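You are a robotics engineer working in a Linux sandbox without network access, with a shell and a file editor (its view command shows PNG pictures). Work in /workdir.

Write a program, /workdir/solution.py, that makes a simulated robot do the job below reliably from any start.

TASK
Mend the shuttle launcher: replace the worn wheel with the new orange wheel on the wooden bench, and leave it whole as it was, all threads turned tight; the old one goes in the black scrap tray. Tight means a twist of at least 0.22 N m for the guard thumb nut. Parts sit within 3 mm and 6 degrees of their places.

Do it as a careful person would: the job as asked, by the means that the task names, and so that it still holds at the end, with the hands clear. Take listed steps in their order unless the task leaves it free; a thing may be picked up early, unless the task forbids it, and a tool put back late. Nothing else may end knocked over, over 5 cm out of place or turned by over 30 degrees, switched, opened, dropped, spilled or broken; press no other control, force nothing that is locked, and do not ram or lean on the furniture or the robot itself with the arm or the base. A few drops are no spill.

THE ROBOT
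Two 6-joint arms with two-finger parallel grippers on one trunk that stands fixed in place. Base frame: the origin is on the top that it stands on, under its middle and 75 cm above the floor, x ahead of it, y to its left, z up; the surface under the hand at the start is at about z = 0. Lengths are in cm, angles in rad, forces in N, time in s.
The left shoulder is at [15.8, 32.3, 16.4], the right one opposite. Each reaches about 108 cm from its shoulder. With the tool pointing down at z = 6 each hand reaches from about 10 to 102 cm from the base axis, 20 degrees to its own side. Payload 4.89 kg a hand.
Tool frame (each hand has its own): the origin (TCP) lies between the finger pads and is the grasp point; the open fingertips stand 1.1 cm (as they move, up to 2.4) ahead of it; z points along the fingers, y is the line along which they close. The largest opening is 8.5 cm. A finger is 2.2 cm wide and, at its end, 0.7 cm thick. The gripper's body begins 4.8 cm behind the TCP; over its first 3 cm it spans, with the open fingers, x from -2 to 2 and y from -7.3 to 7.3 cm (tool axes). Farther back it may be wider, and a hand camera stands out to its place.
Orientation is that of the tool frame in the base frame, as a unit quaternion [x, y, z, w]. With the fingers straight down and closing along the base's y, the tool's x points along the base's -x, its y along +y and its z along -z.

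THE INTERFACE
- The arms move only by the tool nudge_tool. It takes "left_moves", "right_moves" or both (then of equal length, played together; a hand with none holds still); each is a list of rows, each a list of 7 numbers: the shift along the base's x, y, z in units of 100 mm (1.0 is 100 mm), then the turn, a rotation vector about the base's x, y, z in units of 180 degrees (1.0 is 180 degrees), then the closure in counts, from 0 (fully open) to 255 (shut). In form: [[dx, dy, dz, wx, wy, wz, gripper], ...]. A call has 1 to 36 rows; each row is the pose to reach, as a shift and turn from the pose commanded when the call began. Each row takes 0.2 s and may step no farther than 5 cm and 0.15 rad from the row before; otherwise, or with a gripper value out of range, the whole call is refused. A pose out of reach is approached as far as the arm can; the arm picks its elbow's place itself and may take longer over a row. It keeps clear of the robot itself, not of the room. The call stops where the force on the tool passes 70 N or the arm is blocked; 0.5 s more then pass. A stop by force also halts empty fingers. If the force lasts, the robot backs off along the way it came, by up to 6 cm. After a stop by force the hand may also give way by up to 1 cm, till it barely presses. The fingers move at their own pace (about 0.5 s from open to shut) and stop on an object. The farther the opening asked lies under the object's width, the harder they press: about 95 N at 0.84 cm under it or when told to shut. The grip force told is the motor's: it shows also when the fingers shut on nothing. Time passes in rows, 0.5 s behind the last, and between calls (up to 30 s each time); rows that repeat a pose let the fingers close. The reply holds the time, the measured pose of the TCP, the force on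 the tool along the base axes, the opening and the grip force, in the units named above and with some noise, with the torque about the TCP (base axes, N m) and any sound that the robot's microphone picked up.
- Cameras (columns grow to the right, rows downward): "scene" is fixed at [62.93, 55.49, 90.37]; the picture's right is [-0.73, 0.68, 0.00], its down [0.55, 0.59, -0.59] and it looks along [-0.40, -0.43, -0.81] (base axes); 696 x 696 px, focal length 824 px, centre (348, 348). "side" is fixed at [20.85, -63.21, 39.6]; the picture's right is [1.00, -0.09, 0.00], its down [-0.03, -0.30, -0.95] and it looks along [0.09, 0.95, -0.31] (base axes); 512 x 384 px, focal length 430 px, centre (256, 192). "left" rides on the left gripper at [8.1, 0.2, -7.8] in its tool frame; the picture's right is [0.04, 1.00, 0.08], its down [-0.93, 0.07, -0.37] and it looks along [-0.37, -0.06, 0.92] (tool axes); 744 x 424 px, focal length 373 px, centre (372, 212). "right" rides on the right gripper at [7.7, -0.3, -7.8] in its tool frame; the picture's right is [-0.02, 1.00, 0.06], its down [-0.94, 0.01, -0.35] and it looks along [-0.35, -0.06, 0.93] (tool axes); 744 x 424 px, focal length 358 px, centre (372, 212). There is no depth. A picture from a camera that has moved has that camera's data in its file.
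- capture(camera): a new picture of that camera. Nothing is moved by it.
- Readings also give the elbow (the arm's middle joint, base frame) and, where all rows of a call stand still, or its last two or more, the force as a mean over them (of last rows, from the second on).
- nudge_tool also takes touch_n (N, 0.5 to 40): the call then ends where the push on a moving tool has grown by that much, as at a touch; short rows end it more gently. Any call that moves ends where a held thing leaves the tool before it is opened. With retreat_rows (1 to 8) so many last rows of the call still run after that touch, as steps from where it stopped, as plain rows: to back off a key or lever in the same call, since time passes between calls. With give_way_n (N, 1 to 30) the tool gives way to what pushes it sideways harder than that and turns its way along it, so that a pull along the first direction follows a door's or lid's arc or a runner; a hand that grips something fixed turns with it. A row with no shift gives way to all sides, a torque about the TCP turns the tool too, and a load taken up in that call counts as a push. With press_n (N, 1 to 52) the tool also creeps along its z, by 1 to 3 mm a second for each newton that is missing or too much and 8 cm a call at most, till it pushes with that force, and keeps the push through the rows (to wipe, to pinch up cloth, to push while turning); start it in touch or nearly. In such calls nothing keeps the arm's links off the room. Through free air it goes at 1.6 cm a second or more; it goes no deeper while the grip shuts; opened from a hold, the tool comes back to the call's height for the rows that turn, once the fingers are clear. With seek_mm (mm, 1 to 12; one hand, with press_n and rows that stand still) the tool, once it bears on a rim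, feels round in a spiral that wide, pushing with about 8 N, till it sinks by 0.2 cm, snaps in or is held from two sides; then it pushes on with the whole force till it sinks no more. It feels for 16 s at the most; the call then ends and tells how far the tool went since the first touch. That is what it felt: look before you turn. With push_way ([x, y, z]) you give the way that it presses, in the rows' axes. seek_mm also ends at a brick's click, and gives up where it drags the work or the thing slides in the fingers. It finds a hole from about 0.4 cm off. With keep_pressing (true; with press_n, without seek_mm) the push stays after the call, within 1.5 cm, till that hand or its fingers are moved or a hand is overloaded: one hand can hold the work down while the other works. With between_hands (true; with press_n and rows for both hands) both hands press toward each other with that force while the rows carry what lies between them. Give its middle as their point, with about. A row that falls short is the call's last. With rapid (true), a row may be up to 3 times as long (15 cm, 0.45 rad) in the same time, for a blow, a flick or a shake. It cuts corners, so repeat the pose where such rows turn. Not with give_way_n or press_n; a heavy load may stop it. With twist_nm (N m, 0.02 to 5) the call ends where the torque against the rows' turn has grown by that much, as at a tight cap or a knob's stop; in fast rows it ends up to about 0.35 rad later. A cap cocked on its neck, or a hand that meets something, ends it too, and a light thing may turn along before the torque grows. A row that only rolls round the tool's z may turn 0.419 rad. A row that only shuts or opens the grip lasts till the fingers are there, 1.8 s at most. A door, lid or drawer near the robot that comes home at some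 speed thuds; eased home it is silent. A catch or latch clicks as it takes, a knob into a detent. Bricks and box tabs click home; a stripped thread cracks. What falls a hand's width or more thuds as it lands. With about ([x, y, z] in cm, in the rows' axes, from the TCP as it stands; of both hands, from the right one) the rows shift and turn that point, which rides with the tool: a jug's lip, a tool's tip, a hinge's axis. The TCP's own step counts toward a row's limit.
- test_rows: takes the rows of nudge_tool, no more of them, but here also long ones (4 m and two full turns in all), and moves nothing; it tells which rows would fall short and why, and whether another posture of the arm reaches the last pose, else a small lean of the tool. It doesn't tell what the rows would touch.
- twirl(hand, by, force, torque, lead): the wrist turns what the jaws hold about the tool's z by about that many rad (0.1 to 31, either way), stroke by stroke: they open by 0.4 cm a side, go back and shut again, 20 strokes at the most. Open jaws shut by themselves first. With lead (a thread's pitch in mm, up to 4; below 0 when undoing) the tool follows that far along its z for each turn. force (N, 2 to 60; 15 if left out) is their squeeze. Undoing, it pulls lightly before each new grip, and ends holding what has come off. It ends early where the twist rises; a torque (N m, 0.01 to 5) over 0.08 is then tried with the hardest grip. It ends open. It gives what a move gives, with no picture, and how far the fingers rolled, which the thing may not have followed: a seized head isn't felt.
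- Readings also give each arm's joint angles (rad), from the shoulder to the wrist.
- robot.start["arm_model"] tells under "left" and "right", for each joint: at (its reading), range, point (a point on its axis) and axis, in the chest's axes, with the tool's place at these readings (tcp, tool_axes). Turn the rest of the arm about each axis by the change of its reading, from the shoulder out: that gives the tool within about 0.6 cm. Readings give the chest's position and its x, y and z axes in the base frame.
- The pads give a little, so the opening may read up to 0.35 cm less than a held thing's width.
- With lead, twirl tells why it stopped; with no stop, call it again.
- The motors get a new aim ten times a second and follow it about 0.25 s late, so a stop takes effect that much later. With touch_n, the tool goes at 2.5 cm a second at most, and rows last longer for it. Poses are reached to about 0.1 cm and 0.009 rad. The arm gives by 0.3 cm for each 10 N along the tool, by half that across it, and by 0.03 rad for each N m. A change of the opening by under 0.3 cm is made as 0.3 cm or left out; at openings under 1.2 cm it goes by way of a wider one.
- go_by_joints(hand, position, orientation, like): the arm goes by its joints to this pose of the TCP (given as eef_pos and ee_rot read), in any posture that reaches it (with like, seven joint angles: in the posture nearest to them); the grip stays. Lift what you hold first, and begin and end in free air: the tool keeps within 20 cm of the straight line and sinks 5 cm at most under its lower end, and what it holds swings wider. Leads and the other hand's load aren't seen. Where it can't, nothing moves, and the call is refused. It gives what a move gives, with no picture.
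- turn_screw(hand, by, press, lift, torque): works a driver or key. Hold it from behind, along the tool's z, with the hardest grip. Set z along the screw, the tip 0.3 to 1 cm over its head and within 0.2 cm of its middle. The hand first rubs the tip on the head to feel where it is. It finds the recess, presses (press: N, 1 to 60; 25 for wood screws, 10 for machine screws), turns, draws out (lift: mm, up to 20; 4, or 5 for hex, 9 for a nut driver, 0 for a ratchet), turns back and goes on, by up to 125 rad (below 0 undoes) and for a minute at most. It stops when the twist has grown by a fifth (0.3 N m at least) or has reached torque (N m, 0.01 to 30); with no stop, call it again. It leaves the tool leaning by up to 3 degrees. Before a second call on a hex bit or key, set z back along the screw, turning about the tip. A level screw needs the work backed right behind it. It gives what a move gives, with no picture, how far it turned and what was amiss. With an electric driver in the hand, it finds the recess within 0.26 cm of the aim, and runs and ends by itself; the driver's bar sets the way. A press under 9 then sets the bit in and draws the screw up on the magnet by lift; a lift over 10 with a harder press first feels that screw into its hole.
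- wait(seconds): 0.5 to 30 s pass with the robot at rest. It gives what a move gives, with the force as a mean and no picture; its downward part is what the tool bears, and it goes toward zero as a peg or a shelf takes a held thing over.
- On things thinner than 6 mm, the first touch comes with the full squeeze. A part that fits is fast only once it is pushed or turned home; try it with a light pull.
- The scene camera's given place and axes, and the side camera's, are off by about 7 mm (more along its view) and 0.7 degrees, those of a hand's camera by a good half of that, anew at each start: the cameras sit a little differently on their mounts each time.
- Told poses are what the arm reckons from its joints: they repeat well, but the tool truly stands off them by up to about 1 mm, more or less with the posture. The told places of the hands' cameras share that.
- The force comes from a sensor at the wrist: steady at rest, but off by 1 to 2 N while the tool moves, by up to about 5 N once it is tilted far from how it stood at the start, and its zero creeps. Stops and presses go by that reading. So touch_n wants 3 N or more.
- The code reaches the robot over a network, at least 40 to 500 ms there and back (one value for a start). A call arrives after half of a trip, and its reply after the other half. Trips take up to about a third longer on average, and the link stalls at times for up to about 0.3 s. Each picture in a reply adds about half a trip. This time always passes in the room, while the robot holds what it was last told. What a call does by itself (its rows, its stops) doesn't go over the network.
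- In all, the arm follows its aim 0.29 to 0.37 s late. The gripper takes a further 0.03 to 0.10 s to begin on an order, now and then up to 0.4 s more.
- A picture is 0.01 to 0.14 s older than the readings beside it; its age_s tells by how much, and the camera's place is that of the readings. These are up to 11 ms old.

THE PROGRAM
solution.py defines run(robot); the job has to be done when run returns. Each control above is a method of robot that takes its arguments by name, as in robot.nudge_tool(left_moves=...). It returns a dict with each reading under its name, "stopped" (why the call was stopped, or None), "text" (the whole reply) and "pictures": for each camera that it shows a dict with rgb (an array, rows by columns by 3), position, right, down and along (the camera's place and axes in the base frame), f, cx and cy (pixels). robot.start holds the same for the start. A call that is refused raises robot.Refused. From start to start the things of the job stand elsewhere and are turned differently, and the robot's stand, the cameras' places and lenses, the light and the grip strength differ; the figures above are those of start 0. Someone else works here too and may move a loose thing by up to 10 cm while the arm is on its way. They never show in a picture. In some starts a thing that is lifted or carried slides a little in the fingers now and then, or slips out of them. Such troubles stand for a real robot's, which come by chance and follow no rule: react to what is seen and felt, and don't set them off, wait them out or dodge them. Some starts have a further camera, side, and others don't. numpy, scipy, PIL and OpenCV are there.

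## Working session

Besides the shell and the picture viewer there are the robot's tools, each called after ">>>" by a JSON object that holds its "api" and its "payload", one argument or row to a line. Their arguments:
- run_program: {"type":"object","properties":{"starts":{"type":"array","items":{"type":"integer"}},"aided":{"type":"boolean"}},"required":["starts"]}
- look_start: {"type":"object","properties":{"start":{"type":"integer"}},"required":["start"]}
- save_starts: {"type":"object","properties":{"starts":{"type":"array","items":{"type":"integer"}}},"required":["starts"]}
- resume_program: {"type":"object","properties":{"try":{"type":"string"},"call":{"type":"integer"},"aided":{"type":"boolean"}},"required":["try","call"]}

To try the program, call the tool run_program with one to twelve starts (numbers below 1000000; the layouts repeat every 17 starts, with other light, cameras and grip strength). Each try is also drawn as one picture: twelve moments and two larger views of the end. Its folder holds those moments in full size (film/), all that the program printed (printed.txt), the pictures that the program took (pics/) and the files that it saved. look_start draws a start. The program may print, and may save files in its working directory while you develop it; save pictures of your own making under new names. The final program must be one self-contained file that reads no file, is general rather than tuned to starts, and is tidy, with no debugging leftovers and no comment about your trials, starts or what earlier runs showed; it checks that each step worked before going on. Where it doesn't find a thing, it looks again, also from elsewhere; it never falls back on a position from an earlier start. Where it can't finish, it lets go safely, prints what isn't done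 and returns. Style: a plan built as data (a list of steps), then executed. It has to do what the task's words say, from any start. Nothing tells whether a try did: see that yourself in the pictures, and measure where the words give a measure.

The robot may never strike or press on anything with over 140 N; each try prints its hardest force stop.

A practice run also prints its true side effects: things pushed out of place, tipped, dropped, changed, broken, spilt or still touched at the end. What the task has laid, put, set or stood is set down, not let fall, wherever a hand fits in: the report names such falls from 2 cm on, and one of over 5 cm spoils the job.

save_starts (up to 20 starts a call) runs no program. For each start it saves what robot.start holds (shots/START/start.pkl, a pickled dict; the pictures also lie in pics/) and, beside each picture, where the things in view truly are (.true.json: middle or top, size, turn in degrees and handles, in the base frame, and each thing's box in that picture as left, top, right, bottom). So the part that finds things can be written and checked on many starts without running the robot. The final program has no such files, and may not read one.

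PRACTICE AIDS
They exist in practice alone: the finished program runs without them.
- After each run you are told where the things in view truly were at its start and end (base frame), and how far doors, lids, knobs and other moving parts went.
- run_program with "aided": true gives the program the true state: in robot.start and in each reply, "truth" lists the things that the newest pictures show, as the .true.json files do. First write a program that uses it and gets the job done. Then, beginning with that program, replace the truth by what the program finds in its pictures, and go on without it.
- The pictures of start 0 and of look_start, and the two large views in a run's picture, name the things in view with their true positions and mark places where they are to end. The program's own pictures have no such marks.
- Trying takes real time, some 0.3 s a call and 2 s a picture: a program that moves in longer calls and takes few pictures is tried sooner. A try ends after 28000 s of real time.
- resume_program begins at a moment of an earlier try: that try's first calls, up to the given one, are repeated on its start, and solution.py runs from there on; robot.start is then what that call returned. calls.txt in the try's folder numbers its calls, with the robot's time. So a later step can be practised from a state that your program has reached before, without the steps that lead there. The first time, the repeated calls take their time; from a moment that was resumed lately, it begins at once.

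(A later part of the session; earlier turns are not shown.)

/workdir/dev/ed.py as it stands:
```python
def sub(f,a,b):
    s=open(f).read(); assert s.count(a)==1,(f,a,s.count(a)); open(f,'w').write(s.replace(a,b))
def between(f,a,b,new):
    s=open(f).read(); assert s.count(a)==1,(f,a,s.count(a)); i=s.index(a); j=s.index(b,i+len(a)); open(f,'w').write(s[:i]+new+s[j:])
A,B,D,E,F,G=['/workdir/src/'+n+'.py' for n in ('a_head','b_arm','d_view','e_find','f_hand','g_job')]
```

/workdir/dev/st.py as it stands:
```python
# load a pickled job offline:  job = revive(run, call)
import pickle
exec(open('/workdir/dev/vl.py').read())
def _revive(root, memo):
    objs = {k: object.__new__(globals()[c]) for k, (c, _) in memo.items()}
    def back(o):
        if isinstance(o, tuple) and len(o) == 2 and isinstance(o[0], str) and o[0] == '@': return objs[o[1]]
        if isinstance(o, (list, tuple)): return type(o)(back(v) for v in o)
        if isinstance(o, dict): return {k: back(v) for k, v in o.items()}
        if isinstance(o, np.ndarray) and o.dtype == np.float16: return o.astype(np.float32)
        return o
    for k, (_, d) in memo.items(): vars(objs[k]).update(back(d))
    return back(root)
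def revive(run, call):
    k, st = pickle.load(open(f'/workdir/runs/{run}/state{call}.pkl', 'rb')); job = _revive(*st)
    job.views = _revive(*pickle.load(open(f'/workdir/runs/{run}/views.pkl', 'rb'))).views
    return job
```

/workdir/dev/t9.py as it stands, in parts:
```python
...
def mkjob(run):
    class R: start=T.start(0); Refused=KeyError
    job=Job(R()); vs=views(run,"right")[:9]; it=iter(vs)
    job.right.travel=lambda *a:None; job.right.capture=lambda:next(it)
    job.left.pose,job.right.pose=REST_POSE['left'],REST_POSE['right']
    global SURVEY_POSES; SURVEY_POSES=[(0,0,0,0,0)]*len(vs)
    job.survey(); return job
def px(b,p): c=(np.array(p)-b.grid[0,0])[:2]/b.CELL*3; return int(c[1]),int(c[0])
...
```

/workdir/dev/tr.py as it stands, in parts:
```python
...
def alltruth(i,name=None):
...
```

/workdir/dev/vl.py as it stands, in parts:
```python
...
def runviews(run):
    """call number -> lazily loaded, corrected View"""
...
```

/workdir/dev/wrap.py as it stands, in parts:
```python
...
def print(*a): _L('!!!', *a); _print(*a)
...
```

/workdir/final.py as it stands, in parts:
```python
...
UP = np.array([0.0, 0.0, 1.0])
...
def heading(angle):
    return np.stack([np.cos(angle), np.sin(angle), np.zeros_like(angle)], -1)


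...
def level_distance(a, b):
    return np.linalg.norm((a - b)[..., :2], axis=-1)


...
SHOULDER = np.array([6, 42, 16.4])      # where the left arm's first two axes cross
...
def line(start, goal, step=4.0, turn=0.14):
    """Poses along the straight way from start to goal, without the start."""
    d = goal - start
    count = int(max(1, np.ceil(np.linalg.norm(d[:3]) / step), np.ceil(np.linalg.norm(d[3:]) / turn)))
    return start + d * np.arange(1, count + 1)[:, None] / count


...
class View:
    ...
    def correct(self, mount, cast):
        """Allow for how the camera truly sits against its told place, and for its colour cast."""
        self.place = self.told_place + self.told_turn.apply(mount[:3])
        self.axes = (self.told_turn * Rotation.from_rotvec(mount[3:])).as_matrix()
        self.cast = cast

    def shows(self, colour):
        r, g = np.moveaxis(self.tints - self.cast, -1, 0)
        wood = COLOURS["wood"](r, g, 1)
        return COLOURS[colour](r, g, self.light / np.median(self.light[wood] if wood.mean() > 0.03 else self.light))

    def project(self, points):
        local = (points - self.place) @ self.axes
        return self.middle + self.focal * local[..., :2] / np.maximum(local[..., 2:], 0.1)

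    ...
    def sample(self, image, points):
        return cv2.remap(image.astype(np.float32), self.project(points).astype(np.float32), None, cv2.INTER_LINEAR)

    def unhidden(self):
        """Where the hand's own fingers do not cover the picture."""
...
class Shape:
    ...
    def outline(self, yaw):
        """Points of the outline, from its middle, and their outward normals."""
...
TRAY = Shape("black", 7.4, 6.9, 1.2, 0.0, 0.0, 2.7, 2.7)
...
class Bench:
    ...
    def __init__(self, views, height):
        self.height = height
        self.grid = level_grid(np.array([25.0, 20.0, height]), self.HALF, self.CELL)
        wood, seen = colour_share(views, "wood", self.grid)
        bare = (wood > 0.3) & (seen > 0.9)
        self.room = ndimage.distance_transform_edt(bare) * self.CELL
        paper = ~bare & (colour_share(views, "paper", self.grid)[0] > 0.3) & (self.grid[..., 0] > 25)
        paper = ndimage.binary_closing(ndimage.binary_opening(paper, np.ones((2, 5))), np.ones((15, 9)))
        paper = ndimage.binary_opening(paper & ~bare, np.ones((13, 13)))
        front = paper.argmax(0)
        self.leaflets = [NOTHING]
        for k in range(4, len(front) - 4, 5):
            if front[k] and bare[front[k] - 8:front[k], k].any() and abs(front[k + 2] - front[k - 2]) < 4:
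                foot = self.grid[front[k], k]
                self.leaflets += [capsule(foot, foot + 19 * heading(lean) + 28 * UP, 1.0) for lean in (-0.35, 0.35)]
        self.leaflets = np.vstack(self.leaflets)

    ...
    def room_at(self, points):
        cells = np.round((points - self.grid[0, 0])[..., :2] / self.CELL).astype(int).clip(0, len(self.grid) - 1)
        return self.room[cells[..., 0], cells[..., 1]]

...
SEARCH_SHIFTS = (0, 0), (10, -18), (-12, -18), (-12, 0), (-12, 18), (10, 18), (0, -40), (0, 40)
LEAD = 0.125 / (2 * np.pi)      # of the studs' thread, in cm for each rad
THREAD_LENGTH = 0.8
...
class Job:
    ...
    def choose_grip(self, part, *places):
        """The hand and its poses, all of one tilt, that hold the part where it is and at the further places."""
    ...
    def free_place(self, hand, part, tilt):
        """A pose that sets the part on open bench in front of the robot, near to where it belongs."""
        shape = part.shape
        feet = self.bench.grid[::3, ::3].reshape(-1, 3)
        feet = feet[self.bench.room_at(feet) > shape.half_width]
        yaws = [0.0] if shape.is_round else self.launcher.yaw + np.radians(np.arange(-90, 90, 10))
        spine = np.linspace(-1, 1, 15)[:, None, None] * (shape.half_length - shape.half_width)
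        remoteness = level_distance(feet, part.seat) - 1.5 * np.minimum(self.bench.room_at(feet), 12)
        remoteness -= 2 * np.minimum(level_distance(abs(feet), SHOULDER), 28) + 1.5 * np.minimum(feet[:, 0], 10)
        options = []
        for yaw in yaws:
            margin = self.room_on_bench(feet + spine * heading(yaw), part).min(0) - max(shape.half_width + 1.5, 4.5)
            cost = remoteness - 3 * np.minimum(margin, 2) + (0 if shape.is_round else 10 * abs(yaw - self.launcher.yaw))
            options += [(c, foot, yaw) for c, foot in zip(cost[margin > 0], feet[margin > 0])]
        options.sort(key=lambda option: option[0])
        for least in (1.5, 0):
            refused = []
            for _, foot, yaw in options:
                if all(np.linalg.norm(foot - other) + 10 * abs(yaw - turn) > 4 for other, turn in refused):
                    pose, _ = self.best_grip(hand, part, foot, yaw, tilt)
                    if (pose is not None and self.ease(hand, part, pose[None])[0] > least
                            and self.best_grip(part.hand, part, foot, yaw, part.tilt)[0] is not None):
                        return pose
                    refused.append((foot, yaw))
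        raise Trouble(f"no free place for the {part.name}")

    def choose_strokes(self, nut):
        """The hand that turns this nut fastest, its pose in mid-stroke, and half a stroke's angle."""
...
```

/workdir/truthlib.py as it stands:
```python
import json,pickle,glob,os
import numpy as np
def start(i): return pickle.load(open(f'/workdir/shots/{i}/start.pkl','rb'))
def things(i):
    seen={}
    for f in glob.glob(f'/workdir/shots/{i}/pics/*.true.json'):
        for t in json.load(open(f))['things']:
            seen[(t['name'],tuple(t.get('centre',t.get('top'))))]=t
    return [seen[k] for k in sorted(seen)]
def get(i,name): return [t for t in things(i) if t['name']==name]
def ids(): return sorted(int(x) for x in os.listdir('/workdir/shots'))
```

```bash
cd /workdir && cat > dev/trayds.py <<'E'
exec(open('/workdir/dev/st.py').read())
def traycases():
    out=[]
    for d in sorted(glob.glob('runs/0[12]*')):
        if not os.path.exists(d+'/log.txt'): continue
        log=open(d+'/log.txt').read().split('\n'); cap=None; n=0
        if not any('mount' in l for l in log): continue
        for l in log:
            m=re.match(r'(\d+) capture',l)
            if m: cap=int(m[1])
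            m=re.match(r' +(?:NOT )?SEEN tray (\S+) shift (\S+) .tray off (\S+) yaw (\S+)',l)
            if m and n<2:
                f,sh,off=[np.array(m[k].split(','),float) for k in (1,2,3)]
                if np.hypot(*off[:2])<3 and np.hypot(*sh)<3: out.append(dict(run=d,call=cap,foot=f,near=f-[*sh,0],true=f+off,yaw=float(m[4]))); n+=1
    return out
E
cat > /tmp/t.py <<'E'
exec(open('/workdir/dev/trayds.py').read())
cs=traycases(); ims=[]
for c in cs:
    try: v=runviews(c['run'])(c['call'])
    except Exception as e: print(c['run'],e); continue
    print(c['run'],c['call'],c['true']-c['foot'],v.place-c['true'])
    im=v.rgb.copy()
    for z in (0,2.7):
        for p in v.project(TRAY.outline(np.radians(c['yaw']))[0]+c['true']+z*UP): cv2.circle(im,tuple(np.int32(p)),1,(255,0,0),-1)
    m=v.shows('black'); e=m&~ndimage.binary_erosion(m); im[e]=(0,255,0)
    ims.append(cv2.resize(im,None,fx=.6,fy=.6,interpolation=cv2.INTER_AREA))
ims=ims[-16:]
while len(ims)%4: ims.append(ims[0]*0)
cv2.imwrite('v/a.jpg',np.vstack([np.hstack(ims[k:k+4]) for k in range(0,len(ims),4)])[...,::-1])
E
python3 /tmp/t.py
```

```text
runs/018_start0 255 [-0.18  0.1  -0.01] [-0.24 -0.17 29.62]
runs/018_start2 225 [ 1.11 -0.37  0.02] [-0.84  0.71 30.07]
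runs/018_start2 235 [ 1.11 -0.37  0.02] [-0.88  0.66 29.99]
runs/019_start1 226 [-0.65 -0.04 -0.08] [ 0.41 -0.58 28.99]
runs/019_start12 140 [-0.43  0.02 -0.13] [ 0.84 -0.47 29.7 ]
runs/019_start15 169 [ 0.26  0.74 -0.02] [ 0.92  0.66 28.95]
runs/019_start3 190 [ 0.1  -0.03 -0.03] [-1.04  1.09 29.73]
runs/019_start4 205 [ 0.03  0.09 -0.06] [ 0.85 -0.34 30.2 ]
runs/019_start7 161 [ 0.04 -0.02 -0.18] [ 0.58  0.71 29.58]
runs/023_start19 203 [ 1.22 -0.22 -0.09] [-0.92  0.64 30.2 ]
runs/023_start22 245 [ 0.78 -0.36  0.  ] [-0.88 -0.51 29.73]
runs/023_start23 156 [ 0.11 -0.03 -0.01] [-0.46 -0.31 29.51]
runs/023_start25 187 [ 0.77 -0.34 -0.07] [ 1.28  0.5  31.36]
runs/023_start27 199 [-0.01 -0.04 -0.04] [-0.31  0.69 29.61]
runs/023_start28 287 [-0.17 -0.01 -0.22] [ 2.24 -3.26 30.95]
runs/023_start30 231 [ 0.11  0.07 -0.1 ] [-0.13  0.05 28.36]
runs/023_start31 273 [ 0.58 -0.06 -0.12] [ 2.51 -3.65 29.63]
runs/023_start33 148 [-0.84  0.37  0.03] [-0.79  0.69 29.09]
runs/025_start15 197 [-0.63 -0.43  0.05] [ 1.01 -2.39 30.91]
runs/025_start15 215 [ 0.03 -0.05 -0.05] [ 1.07 -2.97 31.02]
runs/025_start25 182 [ 0.73 -0.01 -0.19] [ 0.9  -2.75 31.46]
runs/025_start30 392 [ 0.    0.1  -0.12] [ 0.34 -3.87 29.48]
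runs/025_start30 420 [ 0.02  0.07 -0.12] [ 0.31 -4.22 29.45]
runs/025_start31 290 [-0.01  0.03 -0.11] [  9.99 -18.08  42.66]
runs/025_start31 309 [-0.84 -0.1  -0.11] [ 2.48 -3.55 29.67]
runs/025_start33 168 [-0.9   0.37  0.03] [-0.96  0.77 29.13]
runs/025_start33 184 [-0.88  0.36  0.03] [ 1.3  -0.23 29.14]
runs/025_start4 170 [-0.7   1.12 -0.03] [  9.53 -25.65  41.69]
```

View /workdir/v/a.jpg

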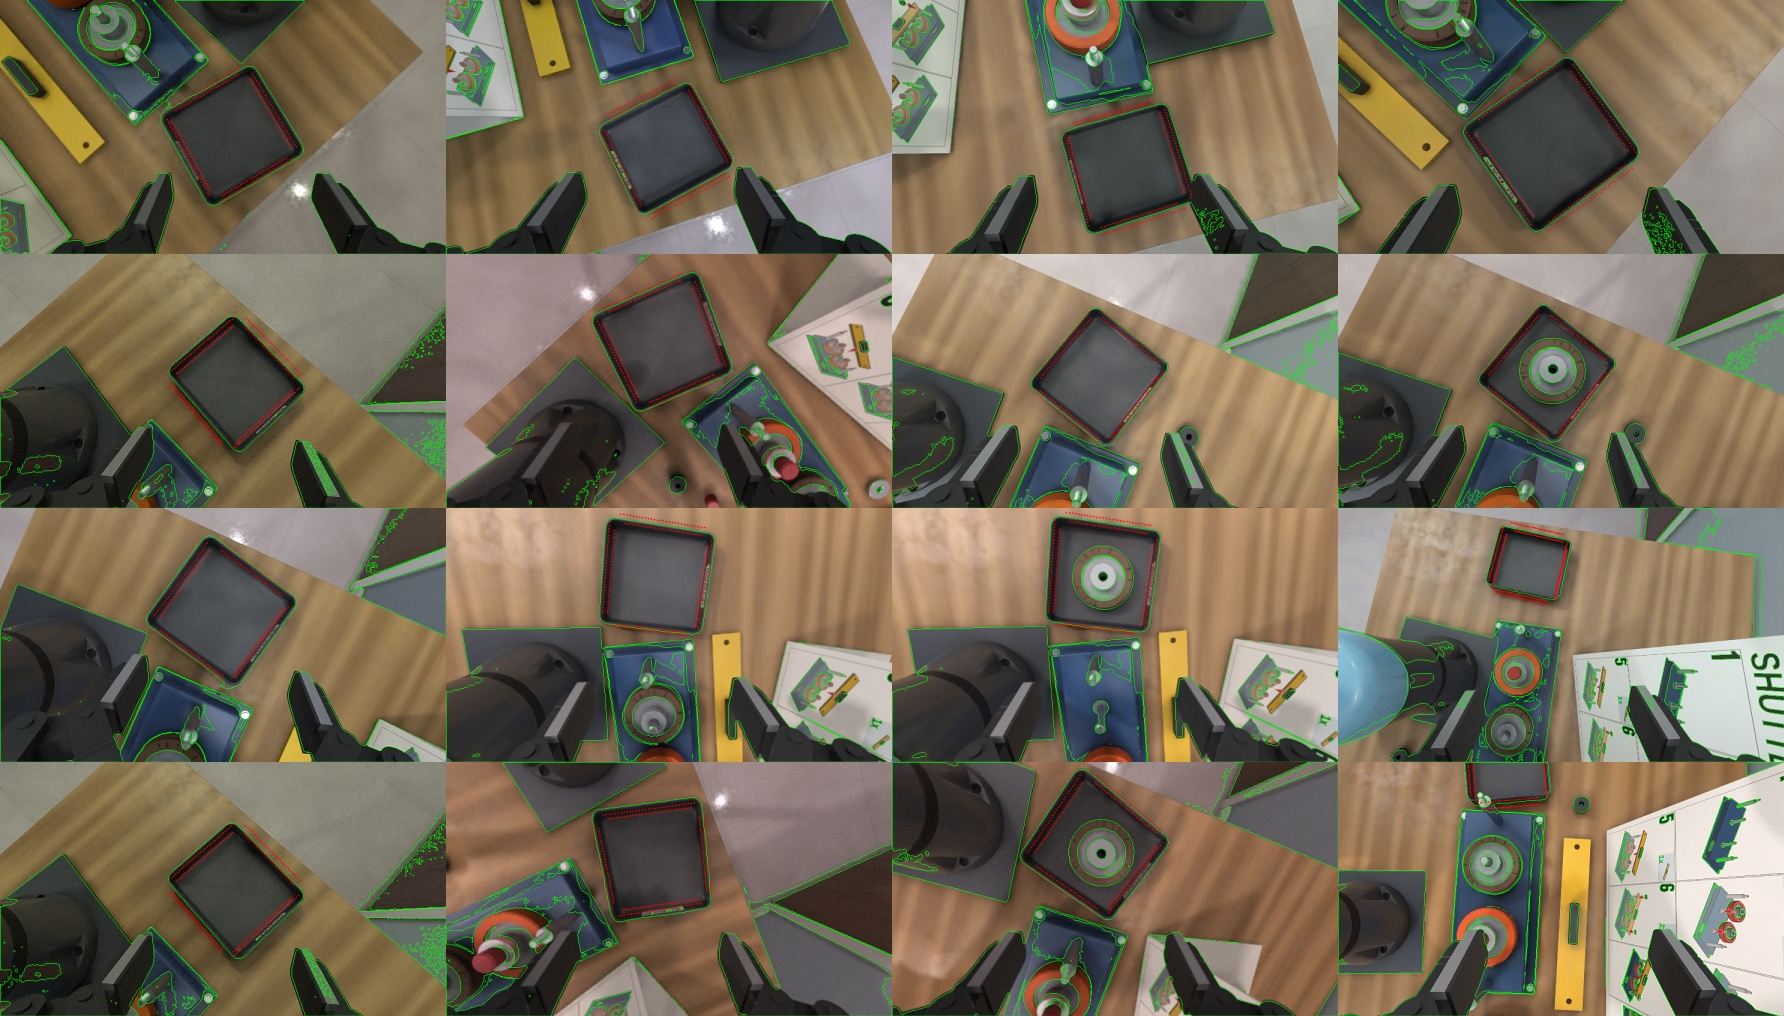

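```bash
cd /workdir && cat > dev/slide.py <<'E'
import glob,re,sys,numpy as np
for d in sorted(glob.glob(f'runs/{sys.argv[1]}*/log.txt')):
    prev=None
    for l in open(d):
        m=re.match(r'(\d+) t=\d+ \w (\S+) .*p=(\S+) a=(\S+) .*\[([a-z ]+) off (\S+) yaw (\S+) tilt (\d+)\]',l)
        if not m:
            if re.match(r'\d+ t=|.*INJECTED',l): prev=None
            continue
        off=np.array(m[6].split(','),float); cur=(np.hypot(*off[:2]),off[2],int(m[8]))
        if prev and prev[0]==m[5] and 'left the tool' not in l and (abs(cur[0]-prev[1][0])>.22 or abs(cur[1]-prev[1][1])>.22 or abs(cur[2]-prev[1][2])>3): print(d[5:-8],m[1],m[2][:34],m[5],m[3],m[4],np.round(prev[1],2),np.round(cur,2))
        prev=(m[5],cur)
E
python3 dev/slide.py "0[12][0-3,5-9]" | grep -v "^025" | head -50; grep -n "def free_place" -A24 bak/src1/g_job.py
```

```text
018_start2 285 set_down<scrap worn wheel 23.86,43.63,10.52 -69.6,0.7 [ 0.09 -0.06  1.  ] [0.07 0.06 6.  ]
019_start1 192 travel<set_down<take_off guard 39.52,23.96,15.89 -89.1,10.1 [ 0.05 -0.11  1.  ] [ 0.06 -0.54  0.  ]
019_start1 273 travel<slip_over_pin<fit flange 25.75,49.06,15.93 -80.1,19.9 [0.06 0.12 0.  ] [ 0.08 -0.02  4.  ]
019_start15 62 travel<set_down<unscrew right nut 13.95,19.47,16.71 139.7,0.0 [ 0.01 -0.03  0.  ] [0.06 0.48 0.  ]
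023_start19 54 travel<set_down<unscrew right nut 33.46,13.48,15.98 80.2,-0.1 [ 0.06 -0.21  0.  ] [0.04 0.14 0.  ]
023_start19 283 go_straight<start_thread<screw_on right nut 26.63,22.74,12.30 229.8,-0.1 [ 0.07 -0.21  0.  ] [0.07 0.02 0.  ]
023_start22 213 travel<set_down<take_off cap 18.71,33.26,17.19 90.2,4.9 [0.05 0.06 0.  ] [ 0.18 -0.03  5.  ]
023_start22 214 travel<set_down<take_off cap 9.49,26.99,16.09 230.0,10.0 [ 0.18 -0.03  5.  ] [ 0.09 -0.02  0.  ]
023_start25 214 travel<slip_over_pin<fit new wheel 26.17,36.60,17.02 -40.0,0.2 [ 0.04 -0.12  0.  ] [ 0.03 -0.51  0.  ]
023_start27 169 travel<set_down<take_off cap 11.00,15.04,15.26 -0.1,-0.0 [ 0.12 -0.04  0.  ] [0.11 0.21 0.  ]
023_start27 181 travel<set_down<take_off flange 1.95,23.96,15.34 29.9,0.1 [ 0.05 -0.09  0.  ] [0.06 0.48 0.  ]
023_start27 235 travel<slip_over_pin<fit flange 26.17,36.60,15.25 -70.0,-0.2 [0.06 0.   0.  ] [0.03 0.27 0.  ]
023_start30 375 feel_down<start_thread<screw_on left nut 23.49,46.51,11.00 155.2,-20.0 [ 0.07 -0.15  0.  ] [ 0.01 -0.17  5.  ]
148:    def free_place(self, hand, part, tilt):
149-        """A pose that sets the part on bare bench, near to where it belongs."""
150-        shape = part.shape
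151-        feet = self.bench.grid[::3, ::3].reshape(-1, 3)
152-        feet = feet[self.bench.room_at(feet) > shape.half_width]
153-        yaws = [0.0] if shape.is_round else self.launcher.yaw + np.radians(np.arange(-90, 90, 10))
154-        spine = np.linspace(-1, 1, 15)[:, None, None] * (shape.half_length - shape.half_width)
155-        options = []
156-        for yaw in yaws:
157-            margin = self.room_on_bench(feet + spine * heading(yaw), part).min(0) - max(shape.half_width + 1.5, 4.5)
158-            cost = np.linalg.norm(feet - part.seat, axis=1) - 4 * np.minimum(margin, 3)
159-            cost += 0 if shape.is_round else 10 * abs(yaw - self.launcher.yaw)
160-            options += [(c, foot, yaw) for c, foot in zip(cost[margin > 0], feet[margin > 0])]
161-        options.sort(key=lambda option: option[0])
162-        for least in (1.5, 0):
163-            refused = []
164-            for _, foot, yaw in options:
165-                if all(np.linalg.norm(foot - other) + 10 * abs(yaw - turn) > 4 for other, turn in refused):
166-                    pose, _ = self.best_grip(hand, part, foot, yaw, tilt)
167-                    if pose is not None and self.ease(hand, part, pose[None])[0] > least:
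168-                        return pose
169-                    refused.append((foot, yaw))
170-        raise Trouble(f"no free place for the {part.name}")
171-
172-    def choose_strokes(self, nut):
```

```bash
cd /workdir && python3 - <<'E'
import glob,os
L={}
for d in sorted(glob.glob('runs/0[12]*')):
    if os.path.exists(d+'/log.txt') and 'mount' in open(d+'/log.txt').read() and len(glob.glob(d+'/pics/*_right.png'))>=10: L.setdefault(int(d.split('start')[1])%17,[]).append(d[5:])
for k in sorted(L): print(k,L[k])
E
python3 dev/t9.py runs/025_start12 runs/025_start23 runs/025_start4 runs/025_start31
```

```text
0 ['018_start0', '024_start0', '025_start0']
1 ['019_start1']
2 ['018_start2', '023_start19', '024_start19', '025_start19']
3 ['019_start3', '024_start3', '025_start3']
4 ['019_start4', '024_start4', '025_start4']
5 ['019_start5', '023_start22']
6 ['023_start23', '024_start23', '025_start23']
7 ['019_start7', '024_start7', '025_start7']
8 ['019_start8', '023_start25', '024_start25', '025_start25']
9 ['019_start9', '023_start26']
10 ['023_start27']
11 ['019_start11', '023_start28']
12 ['019_start12', '024_start12', '025_start12']
13 ['019_start13', '023_start30', '024_start30', '025_start30']
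14 ['019_start14', '023_start31', '024_start31', '025_start31']
15 ['019_start15', '024_start15', '025_start15']
16 ['023_start33', '024_start33', '025_start33']
runs/025_start12 12 t 8.5 new [ 24.75 -12.48  -0.04] tray [24.19 39.31 -0.04] [array([23.6, 39.3,  1.2])]
   right nut right [ 48.   0. 335.] [15.5 -9. ] 10.0 0.7
   left nut right [ 65.   0. 340.] [ 9.5 18. ] 0.0 0.6
   guard right [-86.   0.   0.] [ 45.5 -18. ] -46.0 0.2
   cap right [60.  0.  0.] [ 5.  22.5] 0.0 0.5
   flange right [60.  0.  0.] [ 41. -24.] -30.0 0.7
   scrap right [-20.  10. -50.]
   new right [-20.  10. -20.]
runs/025_start23 6 t 7.2 new [ 22.98 -15.45  -0.3 ] tray [26.02 35.82 -0.3 ] [array([26. , 35.6,  1. ])]
   right nut right [ 48.   0. 335.] [ 32. -21.] -30.0 0.9
   left nut right [ 62.   0. 335.] [36.5 13.5] 200.0 0.7
   guard right [88.  0.  0.] [38. -9.] -82.0 0.3
   cap right [-20.   0.   0.] [ 48.5 -24. ] 0.0 0.6
   flange right [-60.   0.   0.] [ 9.5 21. ] 0.0 0.6
   scrap right [-40.   0.  10.]
   new right [50. 10. 30.]
runs/025_start4 4 t 6.7 new [29.92 19.89 -0.02] tray [32.1  70.6  -0.02] []
   right nut right [ 62.   0. 335.] [14. 15.] 0.0 0.7
   left nut left [ 62.   0. 335.] [45.5 64.5] -40.0 0.4
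   guard right [-93.  20.   0.] [44. 42.] -93.0 0.3
   cap right [-80.  30.   0.] [42.5 19.5] -90.0 0.3
   flange right [-80.  30.   0.] [17.   7.5] -20.0 0.3
   scrap left [-30.  10. -70.]
   new right [  0.  30. -80.]
runs/025_start31 14 t 12.5 new [14.45 15.01 -0.44] tray [17.81 68.37 -0.44] [array([17.8, 68.5,  0.8])]
   right nut right [ 65.   0. 340.] [24.5 21. ] 70.0 0.7
   left nut left [-32.  45.  65.] [ 3.5 25.5] -140.0 1.5
   guard right [-84.  40.   0.] [29. 15.] 56.0 0.3
   cap right [30.  0.  0.] [38. 12.] 20.0 0.3
   flange right [120.   0.   0.] [11.  25.5] 60.0 0.5
   scrap left [-50.  20.  60.]
   new right [ 0.  0. 50.]
```

View /workdir/v/a.jpg

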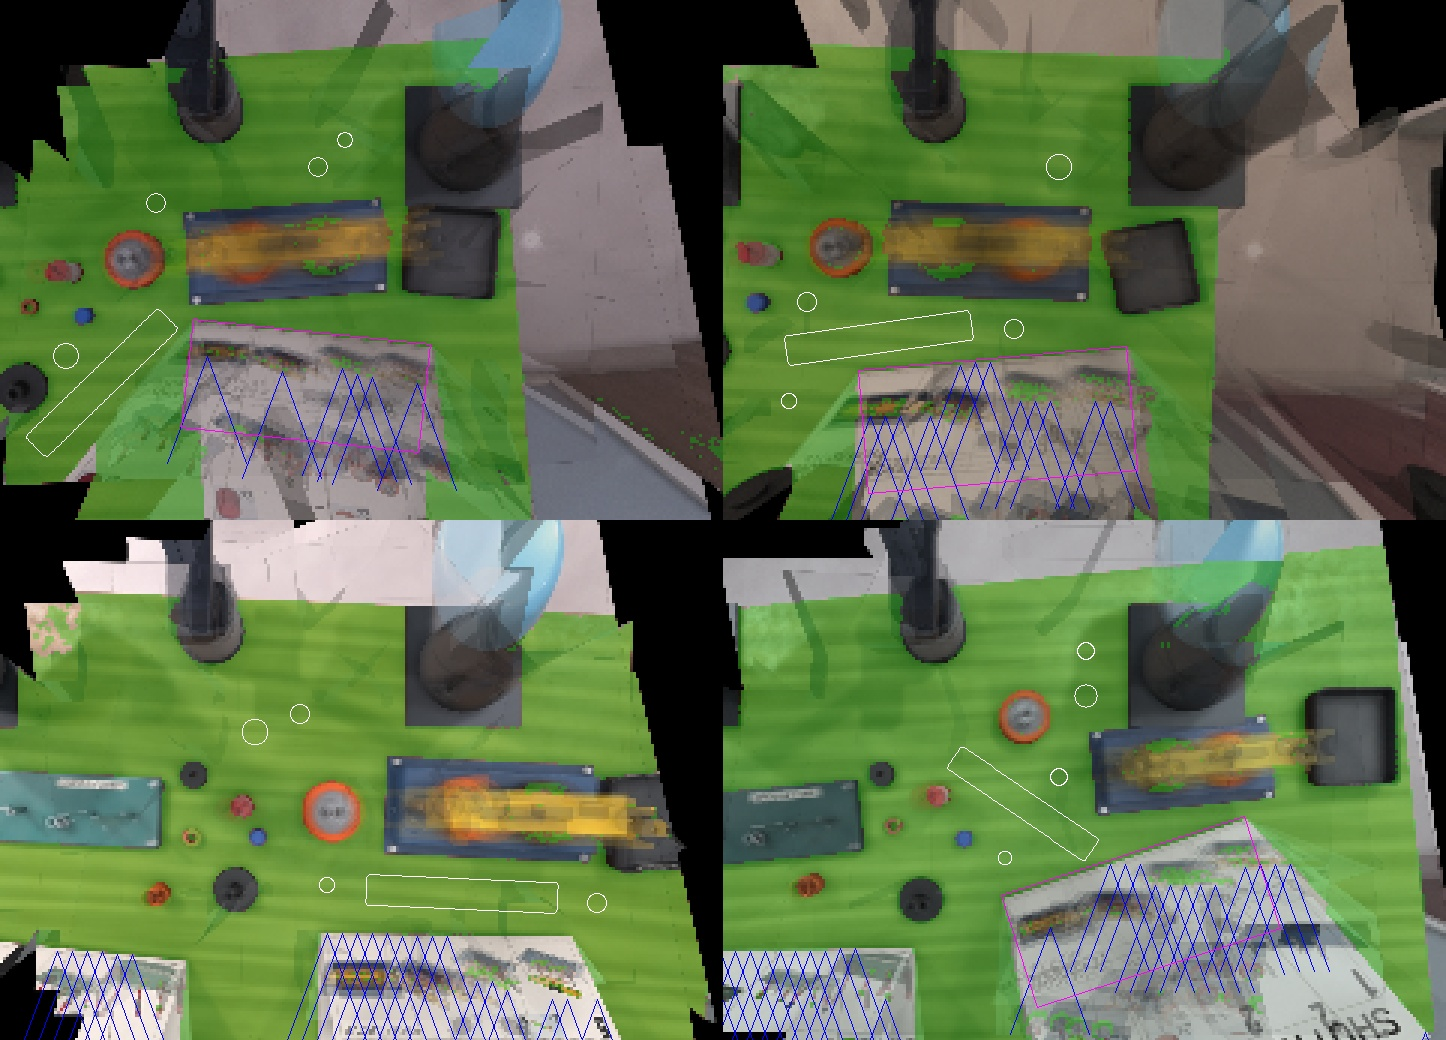

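```bash
cd /workdir && cp -r src bak/src2 && cat > dev/jobs.py <<'E'
# cache surveyed views per run (calibration only)
import sys; _a=sys.argv[1:]; sys.argv=sys.argv[:1]; __name__='x'
exec(open('/workdir/dev/t9.py').read())
import pickle
RUNS='025_start0 019_start1 025_start19 025_start3 025_start4 023_start22 025_start23 025_start7 025_start25 023_start26 023_start27 023_start28 025_start12 025_start30 025_start31 025_start15 025_start33'.split()
_cal=calibrate
def quick(run):
    global calibrate
    m=[np.array(x.split(','),float) for x in re.findall(r'mount (\S+) cast (\S+)',open(f'runs/{run}/log.txt').read())[0]]
    def calibrate(vs):
        for v in vs: v.correct(*m)
        return m
    return mkjob('runs/'+run)
def benchmap(job,i):
    b=job.bench; acc=0;n=0
    for v in job.views:
        u=v.sample(v.unhidden(),b.grid); acc=acc+v.sample(v.rgb,b.grid)*u[...,None]; n=n+u
    im=(acc/np.maximum(n,1)[...,None]); im[b.room>0]=im[b.room>0]*0.7+[0,70,0]
    im=cv2.resize(im.astype(np.uint8),None,fx=3,fy=3,interpolation=0)
    for c in b.leaflets: cv2.line(im,px(b,c[:3]),px(b,c[3:6]),(0,0,255),2)
    for l in tr.alltruth(i,'leaflet'):
        w,d,h=l['size']; a=heading(np.radians(l['yaw'])); n=heading(np.radians(l['yaw']+90))
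        cv2.polylines(im,[np.array([px(b,l['c']+s*a*w/2+u*n*d/2) for s,u in((1,1),(1,-1),(-1,-1),(-1,1))])],True,(255,0,255),2)
    return im
def park(job,im):
    out=[]; b=job.bench
    for name in ('right nut','left nut','guard','cap','flange'):
        p=job.parts[name]
        if 'nut' in name: hand,g,half=job.choose_strokes(p)
        else: hand,g=job.choose_grip(p); half=0
        pl=job.free_place(hand,p,g[4]); p.foot,p.yaw=pl[:3]-p.shape.grip_height*UP,pl[3]
        out.append(f"{name[:2]}:{hand.name[0]}{np.degrees(g[4]):.0f}"+(f"/{np.degrees(2*half):.0f}" if half else '')+f"({pl[0]:.0f},{pl[1]:.0f})")
        cv2.polylines(im,[np.array([px(b,p.foot+q) for q in p.shape.outline(p.yaw)[0]])],True,(255,255,255),2)
    for n,w,to in (('scrap',job.parts['worn wheel'],job.parts['tray'].foot+0.4*UP),('new',job.parts['new wheel'],job.parts['new wheel'].seat)):
        try: hand,g,pl=job.choose_grip(w,(to,0.)); out.append(f'{n}:{hand.name[0]}{np.degrees(g[4]):.0f}')
        except Trouble as t: out.append(str(t))
    return ' '.join(out)
def sheet(ims,cols,f,scale):
    ims=[cv2.resize(im,None,fx=scale,fy=scale,interpolation=cv2.INTER_AREA) for im in ims]
    while len(ims)%cols: ims.append(ims[0]*0)
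    cv2.imwrite(f,np.vstack([np.hstack(ims[k:k+cols]) for k in range(0,len(ims),cols)])[...,::-1])
E
cat > dev/maps.py <<'E'
exec(open('/workdir/dev/jobs.py').read())
ims=[]
for run in _a or RUNS:
    job=quick(run); i=int(run.split('start')[1])%17; im=benchmap(job,i); print(i,park(job,im),flush=True); cv2.putText(im,str(i),(70,230),0,1.5,(255,255,0),3); ims.append(im[180:680,60:])
sheet(ims,4,'v/a.jpg',.6)
E
python3 - <<'E'
import sys; sys.path.insert(0,'dev')
from ed import *
sub(E,'''        bare = (wood > 0.3) & (seen > 0.9)
''','''        bare = (wood > 0.3) & (seen > 0.9)
        bare &= ndimage.binary_dilation(ndimage.binary_propagation(
            ndimage.binary_erosion(bare, iterations=9), mask=ndimage.binary_erosion(bare, iterations=3)), iterations=5)
''')
between(G,"        remoteness = level_distance","        options = []",'''        remoteness = level_distance(feet, part.seat) - np.minimum(self.bench.room_at(feet), 8)
        remoteness += 2 * abs(feet[:, 0] - np.clip(feet[:, 0], *HANDY_DEPTHS))
        remoteness -= 2 * np.minimum(level_distance(abs(feet), SHOULDER), 26)
''')
sub(G,"LEAD = 0.125","HANDY_DEPTHS = 8, 42            # of the bench ahead of the trunk, for setting parts aside\nLEAD = 0.125")
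E
time python3 dev/maps.py
```

```text
0 ri:r0/340(34,-12) le:r0/335(41,33) gu:r0(42,10) ca:r0(12,16) fl:r0(16,22) scrap:r0 new:r10
1 ri:r0/335(30,22) le:l30/105(40,63) gu:r10(38,21) ca:r20(11,16) fl:r20(18,12) scrap:l30 new:r20
2 ri:r0/335(34,14) le:r-30/100(12,16) gu:r0(41,33) ca:r0(41,12) fl:r0(18,15) scrap:l30 new:r0
3 ri:r0/335(28,16) le:l0/335(41,56) gu:r0(41,34) ca:r20(18,18) fl:r20(11,16) scrap:l30 new:r20
4 ri:r0/335(18,20) le:l0/335(46,64) gu:r20(44,42) ca:r30(42,20) fl:r30(11,16) scrap:l10 new:r30
5 ri:r0/340(35,20) le:r-35/75(50,6) gu:r0(30,12) ca:r10(36,27) fl:r10(16,8) scrap:l40 new:r10
6 ri:r0/335(32,-21) le:r0/335(10,20) gu:r0(41,-21) ca:r0(36,2) fl:r0(11,14) scrap:r0 new:r10
7 ri:r0/335(40,16) le:l0/335(42,60) gu:r10(16,14) ca:r0(22,20) fl:r0(40,9) scrap:l20 new:r0
8 ri:r0/340(24,8) le:r-10/140(38,9) gu:r0(41,32) ca:r0(12,10) fl:r0(17,4) scrap:l30 new:r0
9 ri:r0/335(26,16) le:l45/70(16,16) gu:r20(36,45) ca:r0(35,18) fl:r0(36,24) scrap:l40 new:r10
10 ri:r0/335(23,9) le:r-10/140(40,16) gu:r0(12,15) ca:r0(40,36) fl:r0(40,28) scrap:l30 new:r0
11 ri:r0/340(11,16) le:r-35/65(6,12) gu:r0(42,3) ca:r0(8,24) fl:r0(0,26) scrap:l40 new:r0
12 ri:r0/335(12,-10) le:r0/340(8,21) gu:r0(46,-18) ca:r0(41,-24) fl:r0(0,26) scrap:r10 new:r10
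13 ri:r0/335(11,16) le:r-20/105(11,24) gu:r0(26,2) ca:r0(38,36) fl:r0(36,30) scrap:l30 new:r0
14 ri:r0/340(23,21) le:l45/65(4,26) gu:r40(28,14) ca:r0(36,12) fl:r0(11,26) scrap:l20 new:r0
15 ri:r0/335(14,16) le:l0/335(42,54) gu:r0(58,-8) ca:r0(34,3) fl:r0(16,24) scrap:l20 new:r0
16 ri:r0/340(38,-3) le:r0/335(12,16) gu:r0(40,-14) ca:r0(14,10) fl:r0(26,-14) scrap:r10 new:r0
real	2m43.482s
user	2m39.762s
sys	0m2.861s
```

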